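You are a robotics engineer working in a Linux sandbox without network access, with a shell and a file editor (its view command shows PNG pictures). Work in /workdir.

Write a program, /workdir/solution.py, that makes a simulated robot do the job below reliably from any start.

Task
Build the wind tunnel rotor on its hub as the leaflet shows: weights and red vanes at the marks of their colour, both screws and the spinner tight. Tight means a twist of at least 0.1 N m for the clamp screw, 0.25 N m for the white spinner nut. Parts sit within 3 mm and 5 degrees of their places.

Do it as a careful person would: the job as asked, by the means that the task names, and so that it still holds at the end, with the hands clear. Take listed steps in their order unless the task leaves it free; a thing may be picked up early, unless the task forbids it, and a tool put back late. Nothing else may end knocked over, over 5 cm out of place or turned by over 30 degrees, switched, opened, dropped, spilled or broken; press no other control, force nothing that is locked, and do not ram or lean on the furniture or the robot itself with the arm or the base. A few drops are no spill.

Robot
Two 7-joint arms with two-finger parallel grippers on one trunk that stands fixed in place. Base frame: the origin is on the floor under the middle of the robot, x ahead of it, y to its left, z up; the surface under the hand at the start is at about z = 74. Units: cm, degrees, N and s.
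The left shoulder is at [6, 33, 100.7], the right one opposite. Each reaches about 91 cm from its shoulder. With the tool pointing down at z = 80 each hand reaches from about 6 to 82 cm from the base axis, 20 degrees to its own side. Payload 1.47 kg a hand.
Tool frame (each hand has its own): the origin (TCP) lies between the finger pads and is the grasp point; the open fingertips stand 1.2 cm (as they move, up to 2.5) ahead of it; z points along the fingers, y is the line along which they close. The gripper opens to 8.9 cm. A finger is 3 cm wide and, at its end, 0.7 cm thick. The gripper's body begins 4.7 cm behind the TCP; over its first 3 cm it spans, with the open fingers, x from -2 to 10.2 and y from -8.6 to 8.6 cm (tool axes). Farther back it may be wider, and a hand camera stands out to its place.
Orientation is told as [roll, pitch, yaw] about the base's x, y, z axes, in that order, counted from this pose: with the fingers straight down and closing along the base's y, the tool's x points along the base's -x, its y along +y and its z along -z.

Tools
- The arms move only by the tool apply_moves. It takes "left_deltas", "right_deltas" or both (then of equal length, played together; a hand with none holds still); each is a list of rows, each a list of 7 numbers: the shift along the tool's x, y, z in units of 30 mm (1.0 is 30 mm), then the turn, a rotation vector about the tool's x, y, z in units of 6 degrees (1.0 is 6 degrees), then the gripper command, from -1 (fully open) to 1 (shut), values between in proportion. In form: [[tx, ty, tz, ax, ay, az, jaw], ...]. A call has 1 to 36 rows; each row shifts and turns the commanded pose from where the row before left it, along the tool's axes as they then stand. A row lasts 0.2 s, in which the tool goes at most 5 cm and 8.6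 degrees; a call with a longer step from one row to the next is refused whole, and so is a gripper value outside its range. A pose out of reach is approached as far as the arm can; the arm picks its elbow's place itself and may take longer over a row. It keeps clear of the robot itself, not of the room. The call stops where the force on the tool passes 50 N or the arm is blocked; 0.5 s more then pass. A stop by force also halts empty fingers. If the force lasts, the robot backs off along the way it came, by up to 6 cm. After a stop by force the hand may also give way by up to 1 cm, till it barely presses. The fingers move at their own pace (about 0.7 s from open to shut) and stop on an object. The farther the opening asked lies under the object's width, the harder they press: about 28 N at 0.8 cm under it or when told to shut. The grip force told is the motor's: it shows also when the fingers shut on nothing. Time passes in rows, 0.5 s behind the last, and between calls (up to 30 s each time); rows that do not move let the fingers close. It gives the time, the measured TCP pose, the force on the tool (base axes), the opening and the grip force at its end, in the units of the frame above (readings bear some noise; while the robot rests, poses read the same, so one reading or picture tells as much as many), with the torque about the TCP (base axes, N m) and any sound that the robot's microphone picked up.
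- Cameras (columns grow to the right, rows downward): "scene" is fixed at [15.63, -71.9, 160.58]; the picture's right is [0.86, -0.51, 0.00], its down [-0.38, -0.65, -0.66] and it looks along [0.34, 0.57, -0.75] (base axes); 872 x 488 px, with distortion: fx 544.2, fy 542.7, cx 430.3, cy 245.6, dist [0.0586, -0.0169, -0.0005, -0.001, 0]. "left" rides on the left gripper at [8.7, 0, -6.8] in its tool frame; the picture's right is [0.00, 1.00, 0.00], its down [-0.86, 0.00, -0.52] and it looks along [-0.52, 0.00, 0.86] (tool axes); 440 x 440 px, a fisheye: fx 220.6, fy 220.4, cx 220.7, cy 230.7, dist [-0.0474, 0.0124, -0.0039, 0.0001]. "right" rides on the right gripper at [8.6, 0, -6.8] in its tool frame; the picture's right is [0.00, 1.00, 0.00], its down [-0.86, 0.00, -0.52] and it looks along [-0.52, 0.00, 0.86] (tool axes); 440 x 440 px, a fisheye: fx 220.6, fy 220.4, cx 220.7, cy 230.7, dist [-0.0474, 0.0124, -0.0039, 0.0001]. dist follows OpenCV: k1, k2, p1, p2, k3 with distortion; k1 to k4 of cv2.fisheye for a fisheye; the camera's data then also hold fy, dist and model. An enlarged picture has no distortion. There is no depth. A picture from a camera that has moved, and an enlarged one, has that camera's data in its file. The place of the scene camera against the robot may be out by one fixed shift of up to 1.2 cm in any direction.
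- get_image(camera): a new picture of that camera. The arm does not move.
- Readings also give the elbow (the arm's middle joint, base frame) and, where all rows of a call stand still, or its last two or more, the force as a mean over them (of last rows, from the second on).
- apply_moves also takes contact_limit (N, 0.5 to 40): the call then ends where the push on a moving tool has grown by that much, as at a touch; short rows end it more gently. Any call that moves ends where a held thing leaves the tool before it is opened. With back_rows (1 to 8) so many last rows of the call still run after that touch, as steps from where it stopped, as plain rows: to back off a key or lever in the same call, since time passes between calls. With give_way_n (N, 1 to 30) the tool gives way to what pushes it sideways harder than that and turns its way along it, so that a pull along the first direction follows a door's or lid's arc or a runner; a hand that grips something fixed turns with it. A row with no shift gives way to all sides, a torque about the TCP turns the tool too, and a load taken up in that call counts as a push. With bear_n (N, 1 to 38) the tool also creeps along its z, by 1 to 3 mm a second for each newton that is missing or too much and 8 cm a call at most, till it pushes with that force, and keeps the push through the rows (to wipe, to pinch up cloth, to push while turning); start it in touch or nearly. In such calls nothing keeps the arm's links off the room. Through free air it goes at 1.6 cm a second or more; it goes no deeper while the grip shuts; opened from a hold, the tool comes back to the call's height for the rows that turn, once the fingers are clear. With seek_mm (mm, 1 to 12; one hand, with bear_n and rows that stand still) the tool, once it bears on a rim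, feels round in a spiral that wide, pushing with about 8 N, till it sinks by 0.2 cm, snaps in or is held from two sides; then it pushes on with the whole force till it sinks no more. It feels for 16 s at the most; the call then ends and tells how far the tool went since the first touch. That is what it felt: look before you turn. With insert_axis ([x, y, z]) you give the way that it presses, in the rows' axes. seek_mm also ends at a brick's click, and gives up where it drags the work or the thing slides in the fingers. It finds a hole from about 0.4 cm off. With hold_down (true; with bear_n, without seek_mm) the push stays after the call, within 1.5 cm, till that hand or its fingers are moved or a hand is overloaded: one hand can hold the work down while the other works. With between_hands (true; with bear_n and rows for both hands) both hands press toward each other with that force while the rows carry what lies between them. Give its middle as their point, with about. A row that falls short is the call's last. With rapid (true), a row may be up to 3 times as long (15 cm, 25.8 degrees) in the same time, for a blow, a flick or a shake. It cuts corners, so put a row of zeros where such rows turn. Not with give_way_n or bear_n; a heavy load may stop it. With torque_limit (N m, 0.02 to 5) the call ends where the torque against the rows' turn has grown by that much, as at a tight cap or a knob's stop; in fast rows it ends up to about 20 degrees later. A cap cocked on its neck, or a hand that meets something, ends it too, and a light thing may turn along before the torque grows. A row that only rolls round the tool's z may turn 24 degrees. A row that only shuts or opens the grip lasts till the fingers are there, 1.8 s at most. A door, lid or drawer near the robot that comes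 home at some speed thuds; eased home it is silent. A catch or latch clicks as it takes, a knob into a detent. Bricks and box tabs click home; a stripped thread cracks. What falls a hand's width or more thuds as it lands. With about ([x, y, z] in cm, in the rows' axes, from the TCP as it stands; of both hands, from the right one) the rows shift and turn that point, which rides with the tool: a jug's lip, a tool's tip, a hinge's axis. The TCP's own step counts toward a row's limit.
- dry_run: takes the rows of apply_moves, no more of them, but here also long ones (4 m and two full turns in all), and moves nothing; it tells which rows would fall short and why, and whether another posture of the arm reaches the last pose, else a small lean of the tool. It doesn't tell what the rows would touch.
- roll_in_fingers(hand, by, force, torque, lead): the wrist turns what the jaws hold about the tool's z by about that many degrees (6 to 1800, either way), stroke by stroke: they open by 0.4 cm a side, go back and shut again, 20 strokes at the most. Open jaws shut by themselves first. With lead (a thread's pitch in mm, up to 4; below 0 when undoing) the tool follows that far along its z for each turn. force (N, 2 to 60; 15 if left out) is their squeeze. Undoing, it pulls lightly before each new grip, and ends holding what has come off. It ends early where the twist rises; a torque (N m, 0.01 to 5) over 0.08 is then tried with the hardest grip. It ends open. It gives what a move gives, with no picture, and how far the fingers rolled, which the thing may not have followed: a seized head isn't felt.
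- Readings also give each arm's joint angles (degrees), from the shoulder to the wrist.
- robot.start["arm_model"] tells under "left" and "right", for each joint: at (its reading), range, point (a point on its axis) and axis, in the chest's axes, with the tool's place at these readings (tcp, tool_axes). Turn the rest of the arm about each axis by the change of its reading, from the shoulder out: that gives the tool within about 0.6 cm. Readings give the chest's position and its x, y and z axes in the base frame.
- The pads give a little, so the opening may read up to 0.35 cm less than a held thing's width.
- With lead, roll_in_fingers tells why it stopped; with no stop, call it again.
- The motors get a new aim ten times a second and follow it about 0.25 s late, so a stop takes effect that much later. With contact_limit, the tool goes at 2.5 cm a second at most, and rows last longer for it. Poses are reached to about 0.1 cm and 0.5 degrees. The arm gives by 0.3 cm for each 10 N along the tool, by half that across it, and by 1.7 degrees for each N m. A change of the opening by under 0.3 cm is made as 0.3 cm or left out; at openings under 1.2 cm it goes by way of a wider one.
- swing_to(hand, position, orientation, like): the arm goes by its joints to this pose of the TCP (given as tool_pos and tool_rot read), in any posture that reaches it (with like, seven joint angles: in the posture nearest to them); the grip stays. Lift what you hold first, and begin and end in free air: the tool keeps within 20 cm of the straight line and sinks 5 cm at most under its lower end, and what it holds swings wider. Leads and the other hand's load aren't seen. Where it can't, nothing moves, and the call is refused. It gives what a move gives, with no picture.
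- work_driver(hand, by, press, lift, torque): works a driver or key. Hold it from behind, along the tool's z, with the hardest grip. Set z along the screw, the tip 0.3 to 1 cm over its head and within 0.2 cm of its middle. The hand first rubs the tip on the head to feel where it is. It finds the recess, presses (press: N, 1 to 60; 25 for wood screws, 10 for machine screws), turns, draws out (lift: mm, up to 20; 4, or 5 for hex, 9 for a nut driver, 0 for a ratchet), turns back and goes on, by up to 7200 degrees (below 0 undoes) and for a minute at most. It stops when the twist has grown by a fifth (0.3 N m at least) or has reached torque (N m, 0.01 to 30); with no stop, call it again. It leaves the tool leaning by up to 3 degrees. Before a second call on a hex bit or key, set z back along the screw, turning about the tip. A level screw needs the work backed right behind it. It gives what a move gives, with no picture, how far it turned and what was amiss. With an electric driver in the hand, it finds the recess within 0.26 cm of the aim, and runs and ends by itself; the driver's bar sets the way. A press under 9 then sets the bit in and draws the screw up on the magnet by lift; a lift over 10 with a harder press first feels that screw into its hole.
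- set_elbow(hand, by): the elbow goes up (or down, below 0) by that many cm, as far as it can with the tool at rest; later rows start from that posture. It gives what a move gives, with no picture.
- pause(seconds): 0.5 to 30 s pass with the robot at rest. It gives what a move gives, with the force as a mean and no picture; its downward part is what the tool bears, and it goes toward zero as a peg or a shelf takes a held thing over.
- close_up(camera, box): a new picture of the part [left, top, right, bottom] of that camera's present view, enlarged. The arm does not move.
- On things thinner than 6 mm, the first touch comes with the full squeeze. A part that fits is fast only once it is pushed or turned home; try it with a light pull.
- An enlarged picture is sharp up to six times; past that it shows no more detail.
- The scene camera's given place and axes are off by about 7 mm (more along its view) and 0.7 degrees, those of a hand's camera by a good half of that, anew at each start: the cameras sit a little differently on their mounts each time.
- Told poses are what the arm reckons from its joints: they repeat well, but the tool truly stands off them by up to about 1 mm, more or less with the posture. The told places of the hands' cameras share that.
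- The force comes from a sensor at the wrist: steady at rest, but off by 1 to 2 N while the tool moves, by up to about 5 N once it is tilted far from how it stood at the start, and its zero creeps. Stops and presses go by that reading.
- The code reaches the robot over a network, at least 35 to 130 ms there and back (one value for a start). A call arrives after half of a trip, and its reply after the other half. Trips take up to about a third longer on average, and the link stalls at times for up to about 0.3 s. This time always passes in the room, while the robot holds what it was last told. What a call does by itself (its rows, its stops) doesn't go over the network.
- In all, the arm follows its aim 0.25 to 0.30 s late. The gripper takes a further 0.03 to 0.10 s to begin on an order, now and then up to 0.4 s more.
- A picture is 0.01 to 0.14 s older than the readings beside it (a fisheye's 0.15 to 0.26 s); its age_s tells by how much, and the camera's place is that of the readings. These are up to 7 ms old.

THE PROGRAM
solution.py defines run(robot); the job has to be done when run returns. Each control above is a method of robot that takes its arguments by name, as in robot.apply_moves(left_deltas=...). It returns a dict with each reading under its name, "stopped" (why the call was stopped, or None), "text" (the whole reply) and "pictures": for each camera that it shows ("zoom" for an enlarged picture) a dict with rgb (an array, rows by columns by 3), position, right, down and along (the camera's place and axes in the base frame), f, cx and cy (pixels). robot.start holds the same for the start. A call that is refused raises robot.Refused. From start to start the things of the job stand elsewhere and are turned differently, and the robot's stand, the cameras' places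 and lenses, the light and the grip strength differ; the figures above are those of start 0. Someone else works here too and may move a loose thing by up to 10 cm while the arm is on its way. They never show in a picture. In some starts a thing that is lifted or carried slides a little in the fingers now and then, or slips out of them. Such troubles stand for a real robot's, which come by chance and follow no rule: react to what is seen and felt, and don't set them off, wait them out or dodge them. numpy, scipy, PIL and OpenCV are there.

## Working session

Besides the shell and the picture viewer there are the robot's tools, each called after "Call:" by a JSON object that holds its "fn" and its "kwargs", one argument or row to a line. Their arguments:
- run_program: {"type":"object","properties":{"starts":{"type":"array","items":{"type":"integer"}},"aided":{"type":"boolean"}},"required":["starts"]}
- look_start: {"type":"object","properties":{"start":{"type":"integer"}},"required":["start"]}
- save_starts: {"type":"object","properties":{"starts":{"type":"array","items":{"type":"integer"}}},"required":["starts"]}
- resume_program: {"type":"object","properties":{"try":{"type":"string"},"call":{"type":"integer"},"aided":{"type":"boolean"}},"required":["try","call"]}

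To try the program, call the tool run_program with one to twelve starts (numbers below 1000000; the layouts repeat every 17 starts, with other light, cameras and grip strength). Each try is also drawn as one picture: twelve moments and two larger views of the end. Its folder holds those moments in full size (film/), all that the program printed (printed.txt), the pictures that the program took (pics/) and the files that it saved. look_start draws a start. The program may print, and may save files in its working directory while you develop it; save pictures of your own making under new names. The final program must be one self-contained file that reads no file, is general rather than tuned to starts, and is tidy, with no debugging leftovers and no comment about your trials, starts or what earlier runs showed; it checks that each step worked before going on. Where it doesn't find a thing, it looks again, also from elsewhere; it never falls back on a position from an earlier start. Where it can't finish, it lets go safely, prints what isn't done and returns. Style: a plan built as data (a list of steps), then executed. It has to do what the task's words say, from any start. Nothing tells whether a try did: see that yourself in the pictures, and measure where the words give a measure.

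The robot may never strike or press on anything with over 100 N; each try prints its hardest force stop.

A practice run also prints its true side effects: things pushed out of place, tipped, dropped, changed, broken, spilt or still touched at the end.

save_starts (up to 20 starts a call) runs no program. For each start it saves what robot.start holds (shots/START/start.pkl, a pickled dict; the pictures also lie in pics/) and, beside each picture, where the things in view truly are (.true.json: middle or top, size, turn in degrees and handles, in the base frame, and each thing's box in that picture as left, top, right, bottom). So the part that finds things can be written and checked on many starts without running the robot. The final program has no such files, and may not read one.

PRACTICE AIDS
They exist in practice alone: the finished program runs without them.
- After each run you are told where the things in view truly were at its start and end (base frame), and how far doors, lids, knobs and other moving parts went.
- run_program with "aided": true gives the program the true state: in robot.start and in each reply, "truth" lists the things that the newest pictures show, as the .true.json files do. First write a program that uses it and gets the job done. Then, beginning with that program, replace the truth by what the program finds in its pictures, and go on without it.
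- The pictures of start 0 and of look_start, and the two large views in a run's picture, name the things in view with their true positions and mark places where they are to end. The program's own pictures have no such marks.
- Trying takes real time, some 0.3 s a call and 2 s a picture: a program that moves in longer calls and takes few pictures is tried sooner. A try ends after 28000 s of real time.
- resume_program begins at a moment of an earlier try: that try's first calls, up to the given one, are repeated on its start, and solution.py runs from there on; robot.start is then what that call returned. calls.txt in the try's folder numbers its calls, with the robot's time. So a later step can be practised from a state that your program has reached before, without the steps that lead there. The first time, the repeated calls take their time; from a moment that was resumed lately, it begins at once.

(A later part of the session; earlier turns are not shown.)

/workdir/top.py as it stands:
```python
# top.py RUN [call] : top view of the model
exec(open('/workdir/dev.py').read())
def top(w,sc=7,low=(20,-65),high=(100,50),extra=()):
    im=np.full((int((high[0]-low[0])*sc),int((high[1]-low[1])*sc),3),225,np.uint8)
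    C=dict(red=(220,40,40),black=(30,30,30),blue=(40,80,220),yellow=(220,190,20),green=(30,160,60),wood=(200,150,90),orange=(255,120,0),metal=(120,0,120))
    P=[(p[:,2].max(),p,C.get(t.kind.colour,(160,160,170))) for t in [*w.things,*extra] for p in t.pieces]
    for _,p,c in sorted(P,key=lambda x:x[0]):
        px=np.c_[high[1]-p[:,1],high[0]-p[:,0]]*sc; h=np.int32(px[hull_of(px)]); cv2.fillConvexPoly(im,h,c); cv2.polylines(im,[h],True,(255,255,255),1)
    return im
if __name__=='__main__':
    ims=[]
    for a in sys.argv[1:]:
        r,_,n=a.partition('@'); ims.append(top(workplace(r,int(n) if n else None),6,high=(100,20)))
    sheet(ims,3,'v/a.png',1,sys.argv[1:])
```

```bash
cd /workdir && ls && wc -l src/*.py && cat mock.py && cat mm.sh mk.sh build.sh
```

```text
__pycache__
an.py
ba0.pkl
ba0.py
base0.py
build.sh
data
dev.py
e1.py
ed.py
exp
fitshape.py
fv.py
lg.sh
meas.py
meas2.py
mk.sh
mm.sh
mock.py
mont.py
mos2.py
mosaic.py
o1.txt
o2.txt
pics
pk.py
runs
sh.py
shots
solution.py
src
src_020
src_021
src_024
src_025
src_old
start0
t1.py
t10.py
t11.py
t12.py
t13.py
t14.py
t15.py
t16.py
t17.py
t2.py
t20.py
t21.py
t22.py
t23.py
t24.py
t25.py
t26.py
t27.py
t28.py
t29.py
t3.py
t30.py
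t31.py
t32.py
t33.py
t34.py
t35.py
t36.py
t37.py
t38.py
t39.py
t4.py
t5.py
t6.py
t7.py
t7.sh
t8.py
t9.py
top.py
v
   235 src/10_core.py
   269 src/20_fit.py
    94 src/25_models.py
   133 src/27_world.py
    66 src/28_kinds.py
   251 src/30_arm.py
   283 src/40_find.py
   120 src/45_grips.py
   303 src/50_cell.py
   167 src/55_routes.py
   254 src/60_handling.py
   264 src/70_job.py
  2439 total
# kinematic mock of the whole job: mock.py N[:seed] ...
exec(open('t11.py').read().split("if __name")[0]); exec(open('top.py').read().split("if __name")[0].split('\n',2)[2])
LOG=[]
import warnings; warnings.simplefilter('ignore')
def trace(*a):
    if a[0] in('STEP','TROUBLE','no clear way','route','HIT'): LOG.append(a)
class Mock:
    class Refused(Exception): pass
    def __init__(s,w): s.w=w; s.R=dict(w.arms[0].reading); s.cmd={a.name:a.pose for a in w.arms}; s.rows=0; s.calls=0; s.high=[]; s.worst=9; s.parks=0
    def set(s,a,p,q):
        s.cmd[a.name]=p; R=s.R=dict(s.R,stopped=None,text='twist torque asked for'); n=a.name
        R[n+'_tool_pos']=p[:3,3]; R[n+'_tool_rot']=Rotation.from_matrix(p[:3,:3]@DOWN).as_euler('xyz',degrees=True); R[n+'_joint angles']=q; return R
    def apply_moves(s,left_deltas=None,right_deltas=None,**o):
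        a=s.w.arms[left_deltas is None]; rows=left_deltas or right_deltas; p=s.cmd[a.name]; path=[]; s.calls+=1; s.rows+=len(rows)
        for r in rows:
            assert norm(r[:3])*3<5 and norm(r[3:6])*6<8.6,r
            p=p@pose(np.array(r[:3])*3,rotm(np.array(r[3:6])*6)); path.append(p)
        Q=list(a.chain.track(a.joints,path)); q=Q[-1]; things=s.w.obstacles()+s.w.other(a).bulk
        c=clearance(things,FOREARM.skin,map(a.chain.forearm,Q),5); s.worst=min(s.worst,c)
        if c<0: trace('HIT','forearm',c)
        if any((x<a.chain.limits[:,0]-13).any() or (x>a.chain.limits[:,1]+13).any() for x in Q): trace('HIT','limit',np.max(Q,0).round(),np.min(Q,0).round())
        if gap(a.chain.forward(q)[0],p)[0]>1: trace('HIT','short',p[:3,3])
        if not o and len(rows)>5:
            c=clearance(things,a.skin,path[1:-2])
            if c<0: trace('HIT','hand',round(c,2),path[0][:3,3].round(),p[:3,3].round())
        if a.load and a.load.kind.radius<2.4: s.high+=[put(x@inv(a.grip.tool),a.load.kind.corners)[:,2].min()-74 for x in path]
        R=s.set(a,p,q); R[a.name+'_gripper_width']=max((1-r[6])/2*FULL_OPENING,a.grip.width if a.load else 0); return R
    def swing_to(s,hand,position,orientation,like): a=s.w.arms[hand=='right']; s.parks+=1; return s.set(a,a.home,np.array(like))
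    def work_driver(s,hand,**k): a=s.w.arms[hand=='right']; return s.set(a,moved(a.pose,(a.hub[2,3]+BIT_HOME-a.load.where[2,3])*EZ),a.joints)
    def roll_in_fingers(s,hand,**k): a=s.w.arms[hand=='right']; R=s.set(a,a.pose,a.joints); R[hand+'_gripper_width']=6.2; return R
def close_up(arm,points,border=0):
    v=type('V',(),{})(); v.tool=arm.pose; return v
Arm.close_up=close_up
def fit(views,features,guess,*a,**k): return guess,.9
def sink(arm,h,gently=0): arm.feel(at_height(arm.aim,h),step=.3); return 0.
Arm.sink=sink
def close_on(s,arm,thing,grip): arm.load,arm.grip=thing,grip; arm.open(0)
Handler.close_on=close_on
def set_down(s,arm,where):
    goal=where@arm.grip.tool; s.travel(arm,moved(goal,4*EZ)); arm.feel(goal); s.let_go(arm); LOG.append(('aside',))
Handler.set_down=set_down
def examine(s,kind,place,*a):
    if len(s.look_round(place,15+1.7*kind.radius,kind.radius+2.5))<2: trace('HIT','no views',kind.name,place)
def make_sure(s,t,*a): s.things.remove(t); examine(s,t.kind,t.middle); s.things.append(Thing(t.kind,t.where,1,True)); return s.things[-1]
Workplace.make_sure=make_sure
def aim_driver(s,arm,screw,head): s.travel(arm,moved(head,2.5*EZ)@arm.grip.tool); s.check_load(arm); arm.move(moved(head,.7*EZ)@arm.grip.tool)
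Job.aim_driver=aim_driver
_cl=Handler.check_load; RNG=np.random.default_rng(0)
Handler.check_load=lambda s,arm,t=False:_cl(s,arm,RNG.random()<.2)
def shuffle(w,rng,amount):
    """moves the big things a little and scatters the loose parts"""
    held={id(t):[p for p in w.things if SLOTS.get(p.kind,(0,))[0] is t.kind and any(gap(t.where@s,p.where)[0]<.6 for s in SLOTS[p.kind][1])] for t in w.things}
    inside=sum(held.values(),[])
    for t in w.things*2:
        for _ in range(0 if t in inside else 30):
            c=pose(t.middle); big=not SPARE_GRIPS.get(t.kind)
            m=pose(ray(rng.uniform(0,360),rng.uniform(0,amount*(.4 if big else 1))))@c@turn(z=rng.uniform(-1,1)*(8 if big and t.kind is not HUB else 180))@inv(c)
            G=[t]+held[id(t)]; O=[o for o in w.things if o not in G]; p=put(m,t.middle)
            if (big or 29<p[0] and min(norm((p-a.chain.shoulder)[:2]) for a in w.arms)<80) and all(clearance(O,g.kind.skin,[m@g.where],floor=0)>.4 and clearance([Thing(g.kind,m@g.where)],np.vstack([carried(x.where,x.kind.skin) for x in O if x.kind.radius<4]),[np.eye(4)],floor=0)>.4 for g in G):
                for g in G: g.where=m@g.where
                break
def job(n,seed=0):
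    w=cell(n); rng=np.random.default_rng(seed*17+n)
    for k,c in STOCK:
        for _ in range(c-len(w.loose(k))): w.things.append(Thing(k,pose(w.free_places(None,(45,20),5,1)[0]-74*EZ)@k.rests[0]))
    if 0<seed<100: shuffle(w,rng,7)
    if seed>=100:
        for k in (NUT,DRIVER)[:seed//100]:
            t=w.loose(k)[0]; p=t.middle if k is NUT else w.free_places(t,t.middle[:2],12.5,1)[0]; r=turn(z=rng.uniform(0,360))@k.rests[0]; t.where=moved(r,(p-put(r,k.middle))*(1,1,0))
    for a in w.arms: w.hub=a.hub=w.things[0].where
    for t in w.things: t.sure=tilt_of(t.where)<1 and t.kind not in(CLAMP,DRIVER)
    r=Mock(w)
    for a in w.arms: a.robot=r
    return w,r
def play(a):
    n,_,seed=a.partition(':'); w,r=job(int(n),int(seed or 0)); LOG.clear(); T=time.time()
    w.unfold(); plan=make_plan(w.hub,[0,1]); 
    with contextlib.redirect_stdout(None): execute(r,w,plan)
    step=''; out=[]
    for l in LOG:
        if l[0]=='STEP': step=l[1][4:]
        elif l[0] not in('route','aside'): out.append(f"{step}: "+' '.join(('%.2f'%x if isinstance(x,float) else str(x)) for x in l[2 if l[0]=='TROUBLE' else 0:]))
    left=[s.name for s in plan if not s.check(w,s.kind,s.seat)]
    print(a,'FAIL '+left[0] if left else 'ok','%ds'%(time.time()-T),'calls',r.calls,'rows',r.rows,'swings',r.parks,'aside',LOG.count(('aside',)),'forearm %.1f'%r.worst,'high',np.percentile(r.high,[50,90]).round(),*['\n    %s x%d'%x for x in list(Counter(out).items())[:5]],flush=True)
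    if left: cv2.imwrite('v/m_%s.png'%a.replace(':','_'),top(w,4,(20,-85),(105,55))[:,:,::-1])
    return w
if __name__=='__main__':
    for a in sys.argv[1:]: play(a)
#!/bin/bash
# runs the mock on two cores
printf '%s\n' "$@" | OMP_NUM_THREADS=1 OPENBLAS_NUM_THREADS=1 xargs -P2 -n1 python3 mock.py 2>&1 | cut -c1-200 | awk "!s[\$0]++" | head -60
#!/bin/bash
# mk.sh [RESUME] [STOP] [MAXT] [exp]
cd /workdir; e=${4:-full}
r=None; s=None; [ -n "$1" ] && r="'$1'"; [ -n "$2" ] && s="'$2'"
sed -i "1s/.*/RESUME=$r; STOP=$s; MAXT=${3:-6}/" exp/$e.py; ./build.sh $e
#!/bin/bash
# build.sh [experiment]  -> solution.py
cd /workdir
if [ -n "$1" ]; then cat src/*.py exp/common.py exp/$1.py > solution.py; else cat src/*.py > solution.py; fi
python3 -m py_compile solution.py && echo built $(wc -l < solution.py)
```

```bash
cd /workdir && cat src/10_core.py src/20_fit.py src/25_models.py
```

```text
import contextlib
import functools
import itertools
import math
from collections import Counter, namedtuple
from dataclasses import dataclass, replace

import cv2
import numpy as np
from scipy import ndimage
from scipy.optimize import least_squares
from scipy.spatial import ConvexHull
from scipy.spatial.transform import Rotation

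# ---------------------------------------------------------------- geometry
# Lengths are in cm, angles in degrees. A pose is a 4 x 4 matrix.

DOWN = np.diag([-1.0, 1.0, -1.0])      # the tool's axes at orientation [0, 0, 0]
EX, EY, EZ = np.eye(3)


def unit(v):
    v = np.asarray(v, float)
    return v / max(np.linalg.norm(v), 1e-12)


def norm(v):
    return float(np.linalg.norm(v))


def wrap(angle, period=360.0):
    return (angle + period / 2) % period - period / 2


def heading(v):
    return math.degrees(math.atan2(v[1], v[0]))


def ray(angle, length=1.0):
    a = math.radians(angle)
    return np.array([math.cos(a) * length, math.sin(a) * length, 0.0])


def rotm(rotvec):
    """The matrix of a rotation vector given in degrees."""
    return cv2.Rodrigues(np.radians(np.asarray(rotvec, float)))[0]


def rotv(matrix):
    return Rotation.from_matrix(matrix[:3, :3]).as_rotvec(degrees=True)


def pose(p=(0, 0, 0), r=None):
    m = np.eye(4)
    m[:3, 3] = p
    if r is not None:
        m[:3, :3] = r
    return m


def shift(x=0.0, y=0.0, z=0.0):
    return pose((x, y, z))


def turn(x=0.0, y=0.0, z=0.0):
    return pose(r=rotm((x, y, z)))


def inv(m):
    return pose(-m[:3, :3].T @ m[:3, 3], m[:3, :3].T)


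def put(m, points):
    return np.asarray(points, float) @ m[:3, :3].T + m[:3, 3]


def moved(m, step):
    return pose(m[:3, 3] + step, m[:3, :3])


def at_height(m, z):
    return pose((m[0, 3], m[1, 3], z), m[:3, :3])


def upright(p, yaw):
    """The tool pointing straight down; its camera stands on the side yaw + 180."""
    return pose(p, rotm((0, 0, yaw)) @ DOWN)


def tilt_of(m, axis=EZ):
    return math.degrees(math.acos(np.clip(m[:3, 2] @ axis, -1, 1)))


def yaw_of(m):
    return heading(m[:3, 0])


def align(a, b):
    """The smallest rotation that takes direction a to direction b."""
    a, b = unit(a), unit(b)
    axis = np.cross(a, b)
    return rotm(unit(axis) * math.degrees(math.atan2(norm(axis), a @ b)))


def gap(a, b):
    """Distance and angle between two poses."""
    return norm(a[:3, 3] - b[:3, 3]), norm(rotv(a[:3, :3].T @ b[:3, :3]))


def between(a, b, share):
    return pose(a[:3, 3] * (1 - share) + b[:3, 3] * share, a[:3, :3] @ rotm(rotv(inv(a) @ b) * share))


class Trouble(Exception):
    """A step did not work out."""


class Lost(Trouble):
    """A thing is not where it was taken to be."""


# -------------------------------------------------------------- kinematics

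class Chain:
    """An arm's joints, for judging reach and for choosing which way to turn the wrist."""

    def __init__(self, model, chest):
        self.at = np.array(model["at"], float)
        self.limits = np.array(model["range"], float)
        self.points = put(chest, model["point"])
        self.axes = np.array([unit(chest[:3, :3] @ a) for a in model["axis"]])
        axes = Rotation.from_matrix(np.array(model["tool_axes"]).T).as_matrix()
        self.tool = chest @ pose(model["tcp"], axes)
        self.shoulder = self.points[0]
        self.sense = self.axes[0][2]

    def forward(self, q):
        """The tool's pose, and a point and the axis of each joint."""
        r, t = np.eye(3), np.zeros(3)
        points, axes = np.empty((7, 3)), np.empty((7, 3))
        for i in range(7):
            points[i], axes[i] = r @ self.points[i] + t, r @ self.axes[i]
            r = rotm(axes[i] * (q[i] - self.at[i])) @ r
            t = points[i] - r @ self.points[i]
        return pose(t, r) @ self.tool, points, axes

    def may_reach(self, goal):
        return norm(put(goal, (0, 0, -20)) - self.shoulder) < 74

    def toward(self, q, goal, wish=np.zeros(7), free=True):
        """Joint angles that bring the tool nearer to the goal, and how far it was from there.

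        The free joints turn as little as can be, but for that part of the wish that leaves the tool at rest.
        """
        now, points, axes = self.forward(q)
        error = np.r_[(goal[:3, 3] - now[:3, 3]) / 30, np.radians(rotv(goal[:3, :3] @ now[:3, :3].T))]
        jac = np.vstack([np.cross(axes, now[:3, 3] - points).T / 30, axes.T]) * free
        change = wish + jac.T @ np.linalg.solve(jac @ jac.T + 2e-4 * np.eye(6), np.degrees(error) - jac @ wish)
        q = q + change * min(1.0, 25 / max(np.abs(change).max(), 1e-9))
        q[3] = np.clip(q[3], 26.0, 172.0)      # the elbow, between stretched and folded
        return q, norm(error)

    def track(self, q, path):
        """The joint angles at each pose of a path on which the arm sets out with these."""
        for where in path:
            for _ in range(4):
                wanted, _ = self.toward(q, where)
                q = np.clip(wanted, *self.limits.T)
                q, error = self.toward(q, where, free=q == wanted)
                if error < 0.02:
                    break
            yield q

    def solve(self, goal, margin=6.0):
        """Joint angles for this pose with the elbow up, or None if it is out of easy reach."""
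        if not self.may_reach(goal):
            return None
        q = np.array([self.sense * heading(put(goal, (0, 0, -20)) - self.shoulder), 10, 0, 95, 0, 70, 0], float)
        now, _, axes = self.forward(q)
        q[6] = heading(now[:3, :3].T @ align(goal[:3, 2], now[:3, 2]) @ goal[:3, 0]) * np.sign(axes[6] @ now[:3, 2])
        for step in range(39):
            q, error = self.toward(q, goal, q * (0, 0, -0.5, 0, -0.075, 0, 0) * (step < 11))
            if step > 11 and error < 1e-3:
                q[6] = wrap(q[6])
                inside = (q[:6] > self.limits[:6, 0] + margin) & (q[:6] < self.limits[:6, 1] - margin)
                return q if inside.all() and q[3] < 168 else None
        return None

    def forearm(self, q):
        """The forearm's pose: its origin is in the wrist, z points to the elbow, and the wrist bends about y."""
        _, points, axes = self.forward(q)
        back = -self.sense * axes[4]
        return pose(points[5], np.column_stack([np.cross(axes[5], back), axes[5], back]))


# ----------------------------------------------------------------- cameras

class View:
    """An enlarged picture with the place and the lens of its camera."""

    def __init__(self, picture, fix=None):
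        self.rgb = picture["rgb"]
        axes = np.column_stack([picture["right"], picture["down"], picture["along"]])
        self.told = pose(picture["position"], Rotation.from_matrix(axes).as_matrix())
        self.f = np.array([picture["f"], picture.get("fy", picture["f"])], float)
        self.centre = np.array([picture["cx"], picture["cy"]], float)
        self.size = np.array(self.rgb.shape[1::-1])
        self.balance = np.ones(3, np.float32)
        self.fingers = []
        self.correct(np.eye(4) if fix is None else fix)

    def correct(self, fix):
        self.pose = self.told @ fix
        self.eye = self.pose[:3, 3]

    def project(self, points, camera=None):
        camera = self.pose if camera is None else camera
        c = (np.asarray(points, float) - camera[:3, 3]) @ camera[:3, :3]
        return c[..., :2] / np.maximum(c[..., 2:], 0.3) * self.f + self.centre

    def rays(self, pixels):
        xy = (np.asarray(pixels, float) - self.centre) / self.f
        c = np.concatenate([xy, np.ones_like(xy[..., :1])], -1) @ self.pose[:3, :3].T
        return c / np.linalg.norm(c, axis=-1, keepdims=True)

    def at_height(self, pixels, z):
        d = self.rays(pixels)
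        return self.eye + d * (z - self.eye[2]) / np.minimum(d[..., 2:], -1e-3)

    def scale(self, point):
        """Pixels per cm at a point."""
        return self.f[0] / max((point - self.eye) @ self.pose[:3, 2], 2.0)

    def shows(self, pixels, border=0):
        return ((pixels >= border) & (pixels <= self.size - 1 - border)).all(-1)


# ------------------------------------------------------------------ shapes
# A shape is a list of convex pieces, each given by its corners.

def box(x0, x1, y0, y1, z0, z1):
    return np.array(list(itertools.product((x0, x1), (y0, y1), (z0, z1))), float)


def soft_box(x0, x1, y0, y1, z0, z1, edge):
    """A box with rounded edges."""
    ball = np.array([unit(v) for v in itertools.product((-1, 0, 1), repeat=3) if any(v)])
    core = box(x0 + edge, x1 - edge, y0 + edge, y1 - edge, z0 + edge, z1 - edge)
    outward = np.sign(core - core.mean(0))
    return np.vstack([c + edge * ball[(ball * s >= 0).all(1)] for c, s in zip(core, outward)])


def lathe(*profile, sides=32):
    """A body of revolution about z, from (radius, z) pairs."""
    circle = np.array([ray(360 * k / sides) for k in range(sides)])
    return np.vstack([circle * r + z * EZ for r, z in profile])


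def hull_of(pixels):
    return cv2.convexHull(pixels.astype(np.float32), returnPoints=False)[:, 0]


def depth_inside(polygon, pixels):
    """How far each pixel lies inside a convex polygon; below 0 outside."""
    edges = np.roll(polygon, -1, 0) - polygon
    out = np.c_[edges[:, 1], -edges[:, 0]] / np.maximum(np.linalg.norm(edges, axis=1), 1e-9)[:, None]
    return ((polygon * out).sum(1) - pixels @ out.T).min(1)


def silhouette(view, pieces, scale=1.0):
    """The mask of these pieces (in the base frame) in a view."""
    mask = np.zeros(np.round(view.size[::-1] * scale).astype(int), np.uint8)
    for piece in pieces:
        pixels = np.clip((view.project(piece) + 0.5) * scale - 0.5, -4000, 4000)
        cv2.fillConvexPoly(mask, np.round(pixels[hull_of(pixels)] * 16).astype(np.int32), 1, shift=4)
    return mask


def placed(where, shape):
    return [put(where, piece) for piece in shape]


def outline(view, shape, where, spacing):
    """Points on a shape's outline (in its own frame) and their outward normals in the picture."""
    polygons, points, normals, owner = [], [], [], []
    for i, piece in enumerate(shape):
        pixels = view.project(put(where, piece))
        ring = hull_of(pixels)
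        polygons.append(pixels[ring])
        ring = np.r_[ring, ring[0]]
        edges = np.diff(pixels[ring], axis=0)
        lengths = np.maximum(np.linalg.norm(edges, axis=1), 1e-9)
        way = np.r_[0, np.cumsum(lengths)]
        at = np.arange(spacing / 2, way[-1], max(spacing, way[-1] / 600))
        k = np.searchsorted(way, at) - 1
        share = ((at - way[k]) / lengths[k])[:, None]
        points.append(piece[ring[k]] * (1 - share) + piece[ring[k + 1]] * share)
        normals.append(np.c_[edges[k, 1], -edges[k, 0]] / lengths[k, None])
        owner.append(np.full(len(k), i))
    points, normals, owner = np.vstack(points), np.vstack(normals), np.concatenate(owner)
    beside = view.project(put(where, points)) + 1.5 * normals
    free = np.ones(len(points), bool)
    for i, polygon in enumerate(polygons):
        if len(shape) > 1 and len(polygon) > 2:
            free &= (owner == i) | (depth_inside(polygon, beside) < 0)
    return points[free], normals[free]


def sample(image, pixels):
    pixels = np.asarray(pixels, np.float32)
    grid = pixels if pixels.ndim == 3 else pixels[None]
    values = cv2.remap(image, grid[..., 0], grid[..., 1], cv2.INTER_LINEAR,
                       borderMode=cv2.BORDER_REPLICATE)
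    return values if pixels.ndim == 3 else values[0]


# ----------------------------------------------------------------- colours

def ramp(x, low, high):
    return np.clip((x - low) / (high - low), 0, 1)


def white_balance(views):
    """The gains that make the bench grey in these views of one camera."""
    colours = []
    for view in views:
        small = cv2.resize(view.rgb, (110, 110), interpolation=cv2.INTER_AREA).astype(np.float32)
        grey = small.mean(-1)
        even = cv2.morphologyEx(grey, cv2.MORPH_GRADIENT, np.ones((5, 5))) < 0.1 * grey + 1
        colours.append(np.median(small[even & (grey > 0.65 * np.percentile(grey[even], 90))], 0))
    return np.median([c[1] / c for c in colours], 0).astype(np.float32)


# How much a pixel is of each colour, from its redness r and blueness b (logarithms of
# their ratio to green) and from its lightness against the bench's.
COLOURS = {
    "red": lambda r, b, light: ramp(r, 0.2, 0.75) * ramp(b + 0.3 * r, -0.12, 0.0),
    "orange": lambda r, b, light: ramp(r, 0.3, 0.52) * ramp(b + 0.3 * r, 0.0, -0.1),
    "green": lambda r, b, light: ramp(r, -0.1, -0.42) * ramp(b, 0.05, -0.05),
    "blue": lambda r, b, light: ramp(b - r, 0.3, 0.95),
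    "yellow": lambda r, b, light: ramp(b + 1.7 * np.abs(r), -0.02, -0.2) * ramp(light, 0.1, 0.2),
    "wood": lambda r, b, light: (ramp(r - b, 0.1, 0.32) * ramp(r, 0.5, 0.38)
                                 * ramp(b + 1.7 * r, -0.2, -0.05) * ramp(b + 0.3 * r, 0.0, -0.05)),
    "steel": lambda r, b, light: ramp(b - r / 2, 0.025, 0.14) * ramp(b - r, 0.5, 0.35),
    "white": lambda r, b, light: ramp(b - r / 2, 0.02, 0.06) * ramp(b - r, 0.4, 0.3) * ramp(light, 0.45, 0.65),
    "black": lambda r, b, light: (ramp(light - 1.5 * np.clip(b, 0, 0.12), 0.65, 0.25)
                                  * ramp(r - b, 0.3, 0.05) * ramp(b - r, 0.5, 0.3)),
    "vivid": lambda r, b, light: ramp(np.abs(r - b + 0.15), 0.1, 0.9),
    "not bench": lambda r, b, light: 1 - ramp(np.hypot(r, b), 0.11, 0.06) * ramp(light, 0.42, 0.6),
}


@functools.lru_cache(maxsize=3)
def tints(view):
    """A view's balanced picture, with the redness, blueness and lightness of each pixel."""
    rgb = cv2.GaussianBlur(view.rgb.astype(np.float32), (0, 0), 0.8) * view.balance
    r, g, b = cv2.split(cv2.log(rgb + 12))
    r, b, light = r - g, b - g, sum(cv2.split(rgb)) / 3
    bench = light[(r * r + b * b < 0.04 ** 2) & (light > 70) & (light < 240)]
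    level = np.percentile(bench[::7], 60) if len(bench) > 3000 else 170.0
    return rgb, r, b, light / float(level)


@functools.lru_cache(maxsize=48)
def channel(view, name):
    """An image in which things of this colour are high.

    "any" keeps all three colours. "metal" is what glints or is darker than its surroundings.
    "glare" is where a small spot is so bright that it has lost its yellow.
    "clutter" is neither bench nor wood. "print" is where thin dark lines lie close together on a light ground.
    """
    rgb, r, b, light = tints(view)

    def closed(image, cm, operation=cv2.MORPH_CLOSE):
        side = 2 * max(2, int(cm / 2 * view.scale(view.at_height(view.size / 2, BENCH)))) + 1
        return cv2.morphologyEx(image, operation, np.ones((side, side)))
    if name == "any":
        return rgb / 200
    if name == "metal":
        white = COLOURS["white"](r, b, light)
        glint = white - closed(closed(white, 2.5), 2.5, cv2.MORPH_OPEN)
        return np.maximum(ramp(light / (closed(light, 2) + 0.01), 0.85, 0.6), glint)
    if name == "glare":
        bright = ramp(light / (closed(closed(light, 2.5), 2.5, cv2.MORPH_OPEN) + 0.01), 1.05, 1.12)
        return closed(bright * ramp(b + 1.7 * np.abs(r), -0.2, -0.12), 0.3, cv2.MORPH_DILATE)
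    if name == "clutter":
        return COLOURS["not bench"](r, b, light) * (1 - COLOURS["wood"](r, b, light))
    if name == "print":
        ground = closed(light, 0.5)
        lines = ramp(light / (ground + 0.01), 0.94, 0.88) * ramp(ground, 0.45, 0.6) * ramp(np.hypot(r, b), 0.16, 0.1)
        return closed(closed(lines, 5), 5, cv2.MORPH_OPEN)
    return COLOURS[name](r, b, light).astype(np.float32)


# ---------------------------------------------------------- fitting shapes

def edge_strength(view, colour, pixels, normals, offsets):
    """How sharply the colour falls off along each normal, at each offset."""
    profile = sample(channel(view, colour), pixels[:, None] + normals[:, None] * offsets[None, :, None])
    slope = -ndimage.gaussian_filter1d(profile, 1.6, axis=1, order=1) * 8
    return np.linalg.norm(slope, axis=2) if slope.ndim == 3 else slope


def visible_outline(view, shape, where, fingers, hide):
    spacing = float(np.clip(0.12 * view.scale(where[:3, 3]), 3, 6))
    points, normals = outline(view, shape, where, spacing)
    pixels = view.project(put(where, points))
    keep = view.shows(pixels, 3)
    if keep.any():
        keep &= sample(fingers, pixels) == 0
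        for thing in hide:
            keep &= ~thing.hides(put(where, points), view.eye)
    return points[keep], pixels[keep], normals[keep]


def best_shift(view, traces, reach):
    """The shift in the picture, within reach pixels, at which these outlines meet most edges."""
    step = max(1.0, reach / 22)
    line = np.arange(-reach, reach + step / 2, step)
    shifts = np.stack(np.meshgrid(line, line), -1).reshape(-1, 2)
    total = np.zeros(len(shifts))
    thin = max(1, sum(len(t[2]) for t in traces) // 150)
    for colour, _, pixels, normals in traces:
        image = cv2.GaussianBlur(channel(view, colour), (0, 0), step * 0.6)
        at = pixels[::thin, None] + shifts[None]
        across = normals[::thin, None] * (1 + step * 0.7)
        fall = sample(image, at - across) - sample(image, at + across)
        fall = np.linalg.norm(fall, axis=2) if fall.ndim == 3 else fall
        total += np.tanh(np.maximum(fall, 0) / 0.2).sum(0)
    return shifts[np.argmax(total * (1 - 0.1 * (shifts ** 2).sum(1) / reach ** 2))]


def find_edges(view, colour, pixels, normals, reach):
    """The nearest clear edge along each normal, and whether there is one."""
    offsets = np.arange(-reach - 3, reach + 3.1, 0.5)
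    strength = edge_strength(view, colour, pixels, normals, offsets)
    before, here, after = strength[:, 4:-6], strength[:, 5:-5], strength[:, 6:-4]
    offsets = offsets[5:-5]
    merit = np.where((here >= before) & (here >= after), np.sqrt(np.maximum(here, 0)), 0)
    k = np.argmax(merit * np.exp(-0.6 * (offsets / reach) ** 2), 1)
    i = np.arange(len(k))
    bend = np.minimum(before[i, k] - 2 * here[i, k] + after[i, k], -1e-6)
    offset = offsets[k] + 0.25 * np.clip((before[i, k] - after[i, k]) / bend, -1, 1)
    return pixels + normals * offset[:, None], merit[i, k] ** 2 > 0.055


def fit(views, features, guess, freedom, reach=0.3, search=0.0, hide=(), axes=None, arm=None):
    """Moves a model till its outlines lie on the edges in the views.

    features: (shape, colour) pairs. freedom: how far the guess may be off along and about
    the axes (the base's unless given). hide: things that may stand in the way.
    With arm, the mount of its camera is corrected as well.
    Returns the pose and the share of the outline that was found.
    """
    axes = np.eye(3) if axes is None else axes
    spread = np.r_[freedom, (0.5, 0.5, 0.7, 0.5, 0.5, 0.5) if arm else np.zeros(6)]
    free = np.flatnonzero(spread)
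    x = np.zeros(12)
    if arm:
        x[6:] = np.r_[arm.fix[:3, 3], rotv(arm.fix)]
    masks = [cv2.dilate(silhouette(v, v.fingers), np.ones((7, 7), np.uint8)) for v in views]

    def unpack(x):
        where = pose(guess[:3, 3] + axes @ x[:3], rotm(axes @ x[3:6]) @ guess[:3, :3])
        return where, pose(x[6:9], rotm(x[9:]))

    def misses(x, matches):
        where, fix = unpack(x)
        return np.concatenate([
            ((v.project(put(where, points), v.told @ fix if arm else None) - edges) * normals).sum(1) / scale
            for v, scale, points, edges, normals in matches])

    stages = ([search] if search else []) + [reach, reach * 0.7, reach * 0.45, reach * 0.3, 0.06]
    for stage, span in enumerate(stages):
        where, matches, count = unpack(x)[0], [], 0
        for view, mask in zip(views, masks):
            scale = view.scale(where[:3, 3])
            traces = [(colour, *visible_outline(view, shape, where, mask, hide)) for shape, colour in features]
            traces = [t for t in traces if len(t[1])]
            searching = search and stage == 0 and traces
            offset = best_shift(view, traces, span * scale) if searching else None
            for colour, points, pixels, normals in traces:
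                count += len(points)
                if searching:
                    matches.append((view, scale, points, pixels + offset, normals))
                else:
                    edges, ok = find_edges(view, colour, pixels, normals, max(span * scale, 2.0))
                    matches.append((view, scale, points[ok], edges[ok], normals[ok]))
        if sum(len(m[2]) for m in matches) < 6:
            return guess, 0.0
        noise = np.concatenate([np.full(len(m[2]), max(span / 4, 0.025, 0.6 / m[1])) for m in matches])
        for _ in range(3):
            miss = misses(x, matches)
            jac = np.array([(misses(x + 1e-3 * np.eye(12)[k], matches) - miss) / 1e-3 for k in free])
            weight = 0.2 / (noise ** 2 + miss ** 2)
            prior = 1 / spread[free] ** 2
            if len(free):
                x[free] -= np.linalg.solve((jac * weight) @ jac.T + np.diag(prior),
                                           jac @ (weight * miss) + prior * x[free])
        if arm:
            arm.fix = unpack(x)[1]
            for view in views:
                view.correct(arm.fix)
    return unpack(x)[0], float((np.abs(misses(x, matches)) < 2.4 * noise).sum() / count)


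# ------------------------------------------------------------------ models

BENCH = 74.0
FULL_OPENING = 8.87


def tip_of(opening):
    """How far the fingertips stand ahead of the TCP."""
    return math.sqrt(5.47 ** 2 - (opening / 2 - 0.85) ** 2) - 2.93


def finger_pieces(opening):
    """Both fingers with their links, in the tool's frame."""
    t, y = tip_of(opening), opening / 2
    one = [box(-1.55, 1.55, y, y + 0.7, t - 4.0, t),
           box(-0.8, 0.8, y, y + 1.35, t - 4.6, t - 0.9),
           np.vstack([box(-1.45, 1.45, y + 0.3, y + 1.7, t - 4.1, t - 4.1),
                      box(-1.45, 1.45, 0.75 * y + 0.3, y + 2.0, -4.7, -4.7),
                      box(-0.8, 0.8, y + 2, 5.35 + 0.74 * y, -4.7 - 0.55 * y, -3.5 - 0.7 * y)])]
    return one + [piece * (1, -1, 1) for piece in one]


PALM = box(-2.3, 2.4, -5.1, 5.1, -8, -4.7)
HAND_BODY = [np.vstack([box(-2.3, 2.3, -5.1, 5.1, -4.7, -4.7), box(-3.8, 3.8, -4.8, 4.8, -15, -15)]),
             box(-5.8, -3.0, -2.2, 2.2, -12, -8),
             np.vstack([box(7.3, 11, -1.3, 1.3, -9.9, -6.4), box(3, 4, -0.6, 0.6, -13, -11.5)]),
             lathe((4.6, -15), (5.0, -29), sides=8)]
FOREARM_SHAPE = [np.vstack([put(turn(x=90), lathe((4.5, -8.2), (4.5, 8.2), sides=12)), lathe((5.3, 17), sides=12)]),
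                 lathe((5.3, 17), (8, 38), sides=12)]

HUB_HEIGHT = 6.6
BOLT_CIRCLE, SOCKET_CIRCLE, SWEEP = 3.6, 6.8, 16.6
SHAFT_TOP, POST_HEIGHT = 7.9, 1.4
SHAFT = [lathe((0.77, 0), (0.77, 6.35), (0.5, 6.55)), lathe((0.5, 6.5), (0.5, SHAFT_TOP))]
POST = lathe((0.62, 0), (0.62, POST_HEIGHT), sides=12)
HUB_BODY = lathe((8.4, -2.4), (8.4, 0), sides=48)
HUB_RINGS = [ray(22.5 + 90 * k, BOLT_CIRCLE) for k in range(4)]
PIN_HOLES = [ray(angle, BOLT_CIRCLE) for angle in (-22.5, 157.5)]
POSTS = [ray(angle, BOLT_CIRCLE) for angle in (67.5, 247.5)]
SOCKETS = [turn(z=45 * k) @ shift(x=SOCKET_CIRCLE) for k in range(8)]
RED_MARKS = [box(s * 5.51, s * 8.1, u * 0.757, u * 1.542, 0, 0) for s in (1, -1) for u in (1, -1)]
HUB_MARKS = [([lathe((1.234, 0)) + p for p in HUB_RINGS], "vivid"), (RED_MARKS, "red")]

BLADE_AXIS = shift(z=0.7)


def blade_pieces():
    stations = ((1.2, 0.5, 0.45), (1.78, 0.62, 0.42), (2.47, 0.9, 0.33), (3.8, 1.91, 0.3),
                (4.84, 1.92, 0.3), (8.36, 1.64, 0.17), (9.29, 1.39, 0.13), (9.81, 0.92, 0.08))
    a = np.radians(np.arange(0, 360, 22.5))
    cuts = [put(shift(x, 0, 0.7) @ turn(x=blade_twist(x)), np.c_[0 * a, c * np.cos(a), t * np.sin(a)])
            for x, c, t in stations]
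    return [np.vstack(cuts[:2]), np.vstack(cuts[1:3]), np.vstack(cuts[2:])]


def blade_twist(x):
    return 38.3 - 2.76 * (x - 1.3)


# A vane's origin is under the middle of its root block; x runs to the tip.
BLOCK = soft_box(-1.2, 1.2, -0.9, 0.9, 0, 1.38, 0.07)
TENON = np.vstack([box(-0.9, 0.9, -0.5, 0.5, -1.66, 0), box(-0.75, 0.75, -0.35, 0.35, -1.81, 0)])
BLADE = blade_pieces()
VANE = [BLOCK, TENON, *BLADE]

# Round parts have their origin in the middle of their foot.
WEIGHT = [lathe((0.6, 0), (0.7, 0.1), (0.7, 2.7), (0.6, 2.8))]
PIN = [lathe((0.45, 0), (0.6, 0.18), (0.6, 4.22), (0.45, 4.4))]
SHANK, HEAD = 1.0, 0.55
SCREW = [lathe((0.22, 0), (0.29, 0.08), (0.29, SHANK)),
         lathe((0.5, SHANK), (0.54, SHANK + 0.05), (0.54, SHANK + HEAD - 0.15), (0.42, SHANK + HEAD))]
DISC_THICKNESS = 0.32
DISC = [lathe((7.8, 0), (7.8, DISC_THICKNESS), sides=64), lathe((1.9, DISC_THICKNESS), (1.9, 2.0), (1.8, 2.1))]
YELLOW_RING = [lathe((2.6, 0), (2.7, 0.1), (2.7, 1.7), (2.6, 1.8))]
GREEN_RING = [lathe((2.6, 0), (2.7, 0.1), (2.7, 1.2), (2.6, 1.3))]
SPINNER = [lathe((2.7, 0), (2.7, 1.6)),
           lathe((2.6, 1.6), (2.3, 3.0), (1.8, 4.1), (1.0, 5.1), (0.15, 5.6))]

TRAY_HEIGHT = 1.5
TRAY = [soft_box(-8.4, 8.4, -4.2, 4.2, 0, TRAY_HEIGHT, 0.05)]
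RACK_HEIGHT = 2.6
RACK = [soft_box(-1.7, 1.7, -16.8, 16.8, 0, RACK_HEIGHT, 0.05), box(1.7, 8.0, -16.8, 16.8, 0, 0.4)]
RACK_SLOTS = [shift(0, 4.2 * (k - 3.5), RACK_HEIGHT) for k in range(8)]
STAND_HEIGHT = 7.0
STAND = [box(-3.4, 3.4, -5.2, 5.2, 0, STAND_HEIGHT)]

# The driver's origin is the tip of its bit.
DRIVER_BODY = soft_box(-2.1, 2.1, -2.1, 2.1, 11.5, 22.1, 0.6)
BIT_TIP = lathe((0.04, 0), (0.28, 0.75), (0.28, 2.0))
DRIVER_SHAPE = [DRIVER_BODY, BIT_TIP, lathe((0.32, 2.0), (0.32, 8.6), sides=12),
                lathe((0.55, 8.6), (1.45, 9.5), (1.45, 11.4), sides=12), box(-3.15, 3.15, -0.4, 0.4, 10.0, 10.8)]
IN_STAND = shift(z=0.5)
```

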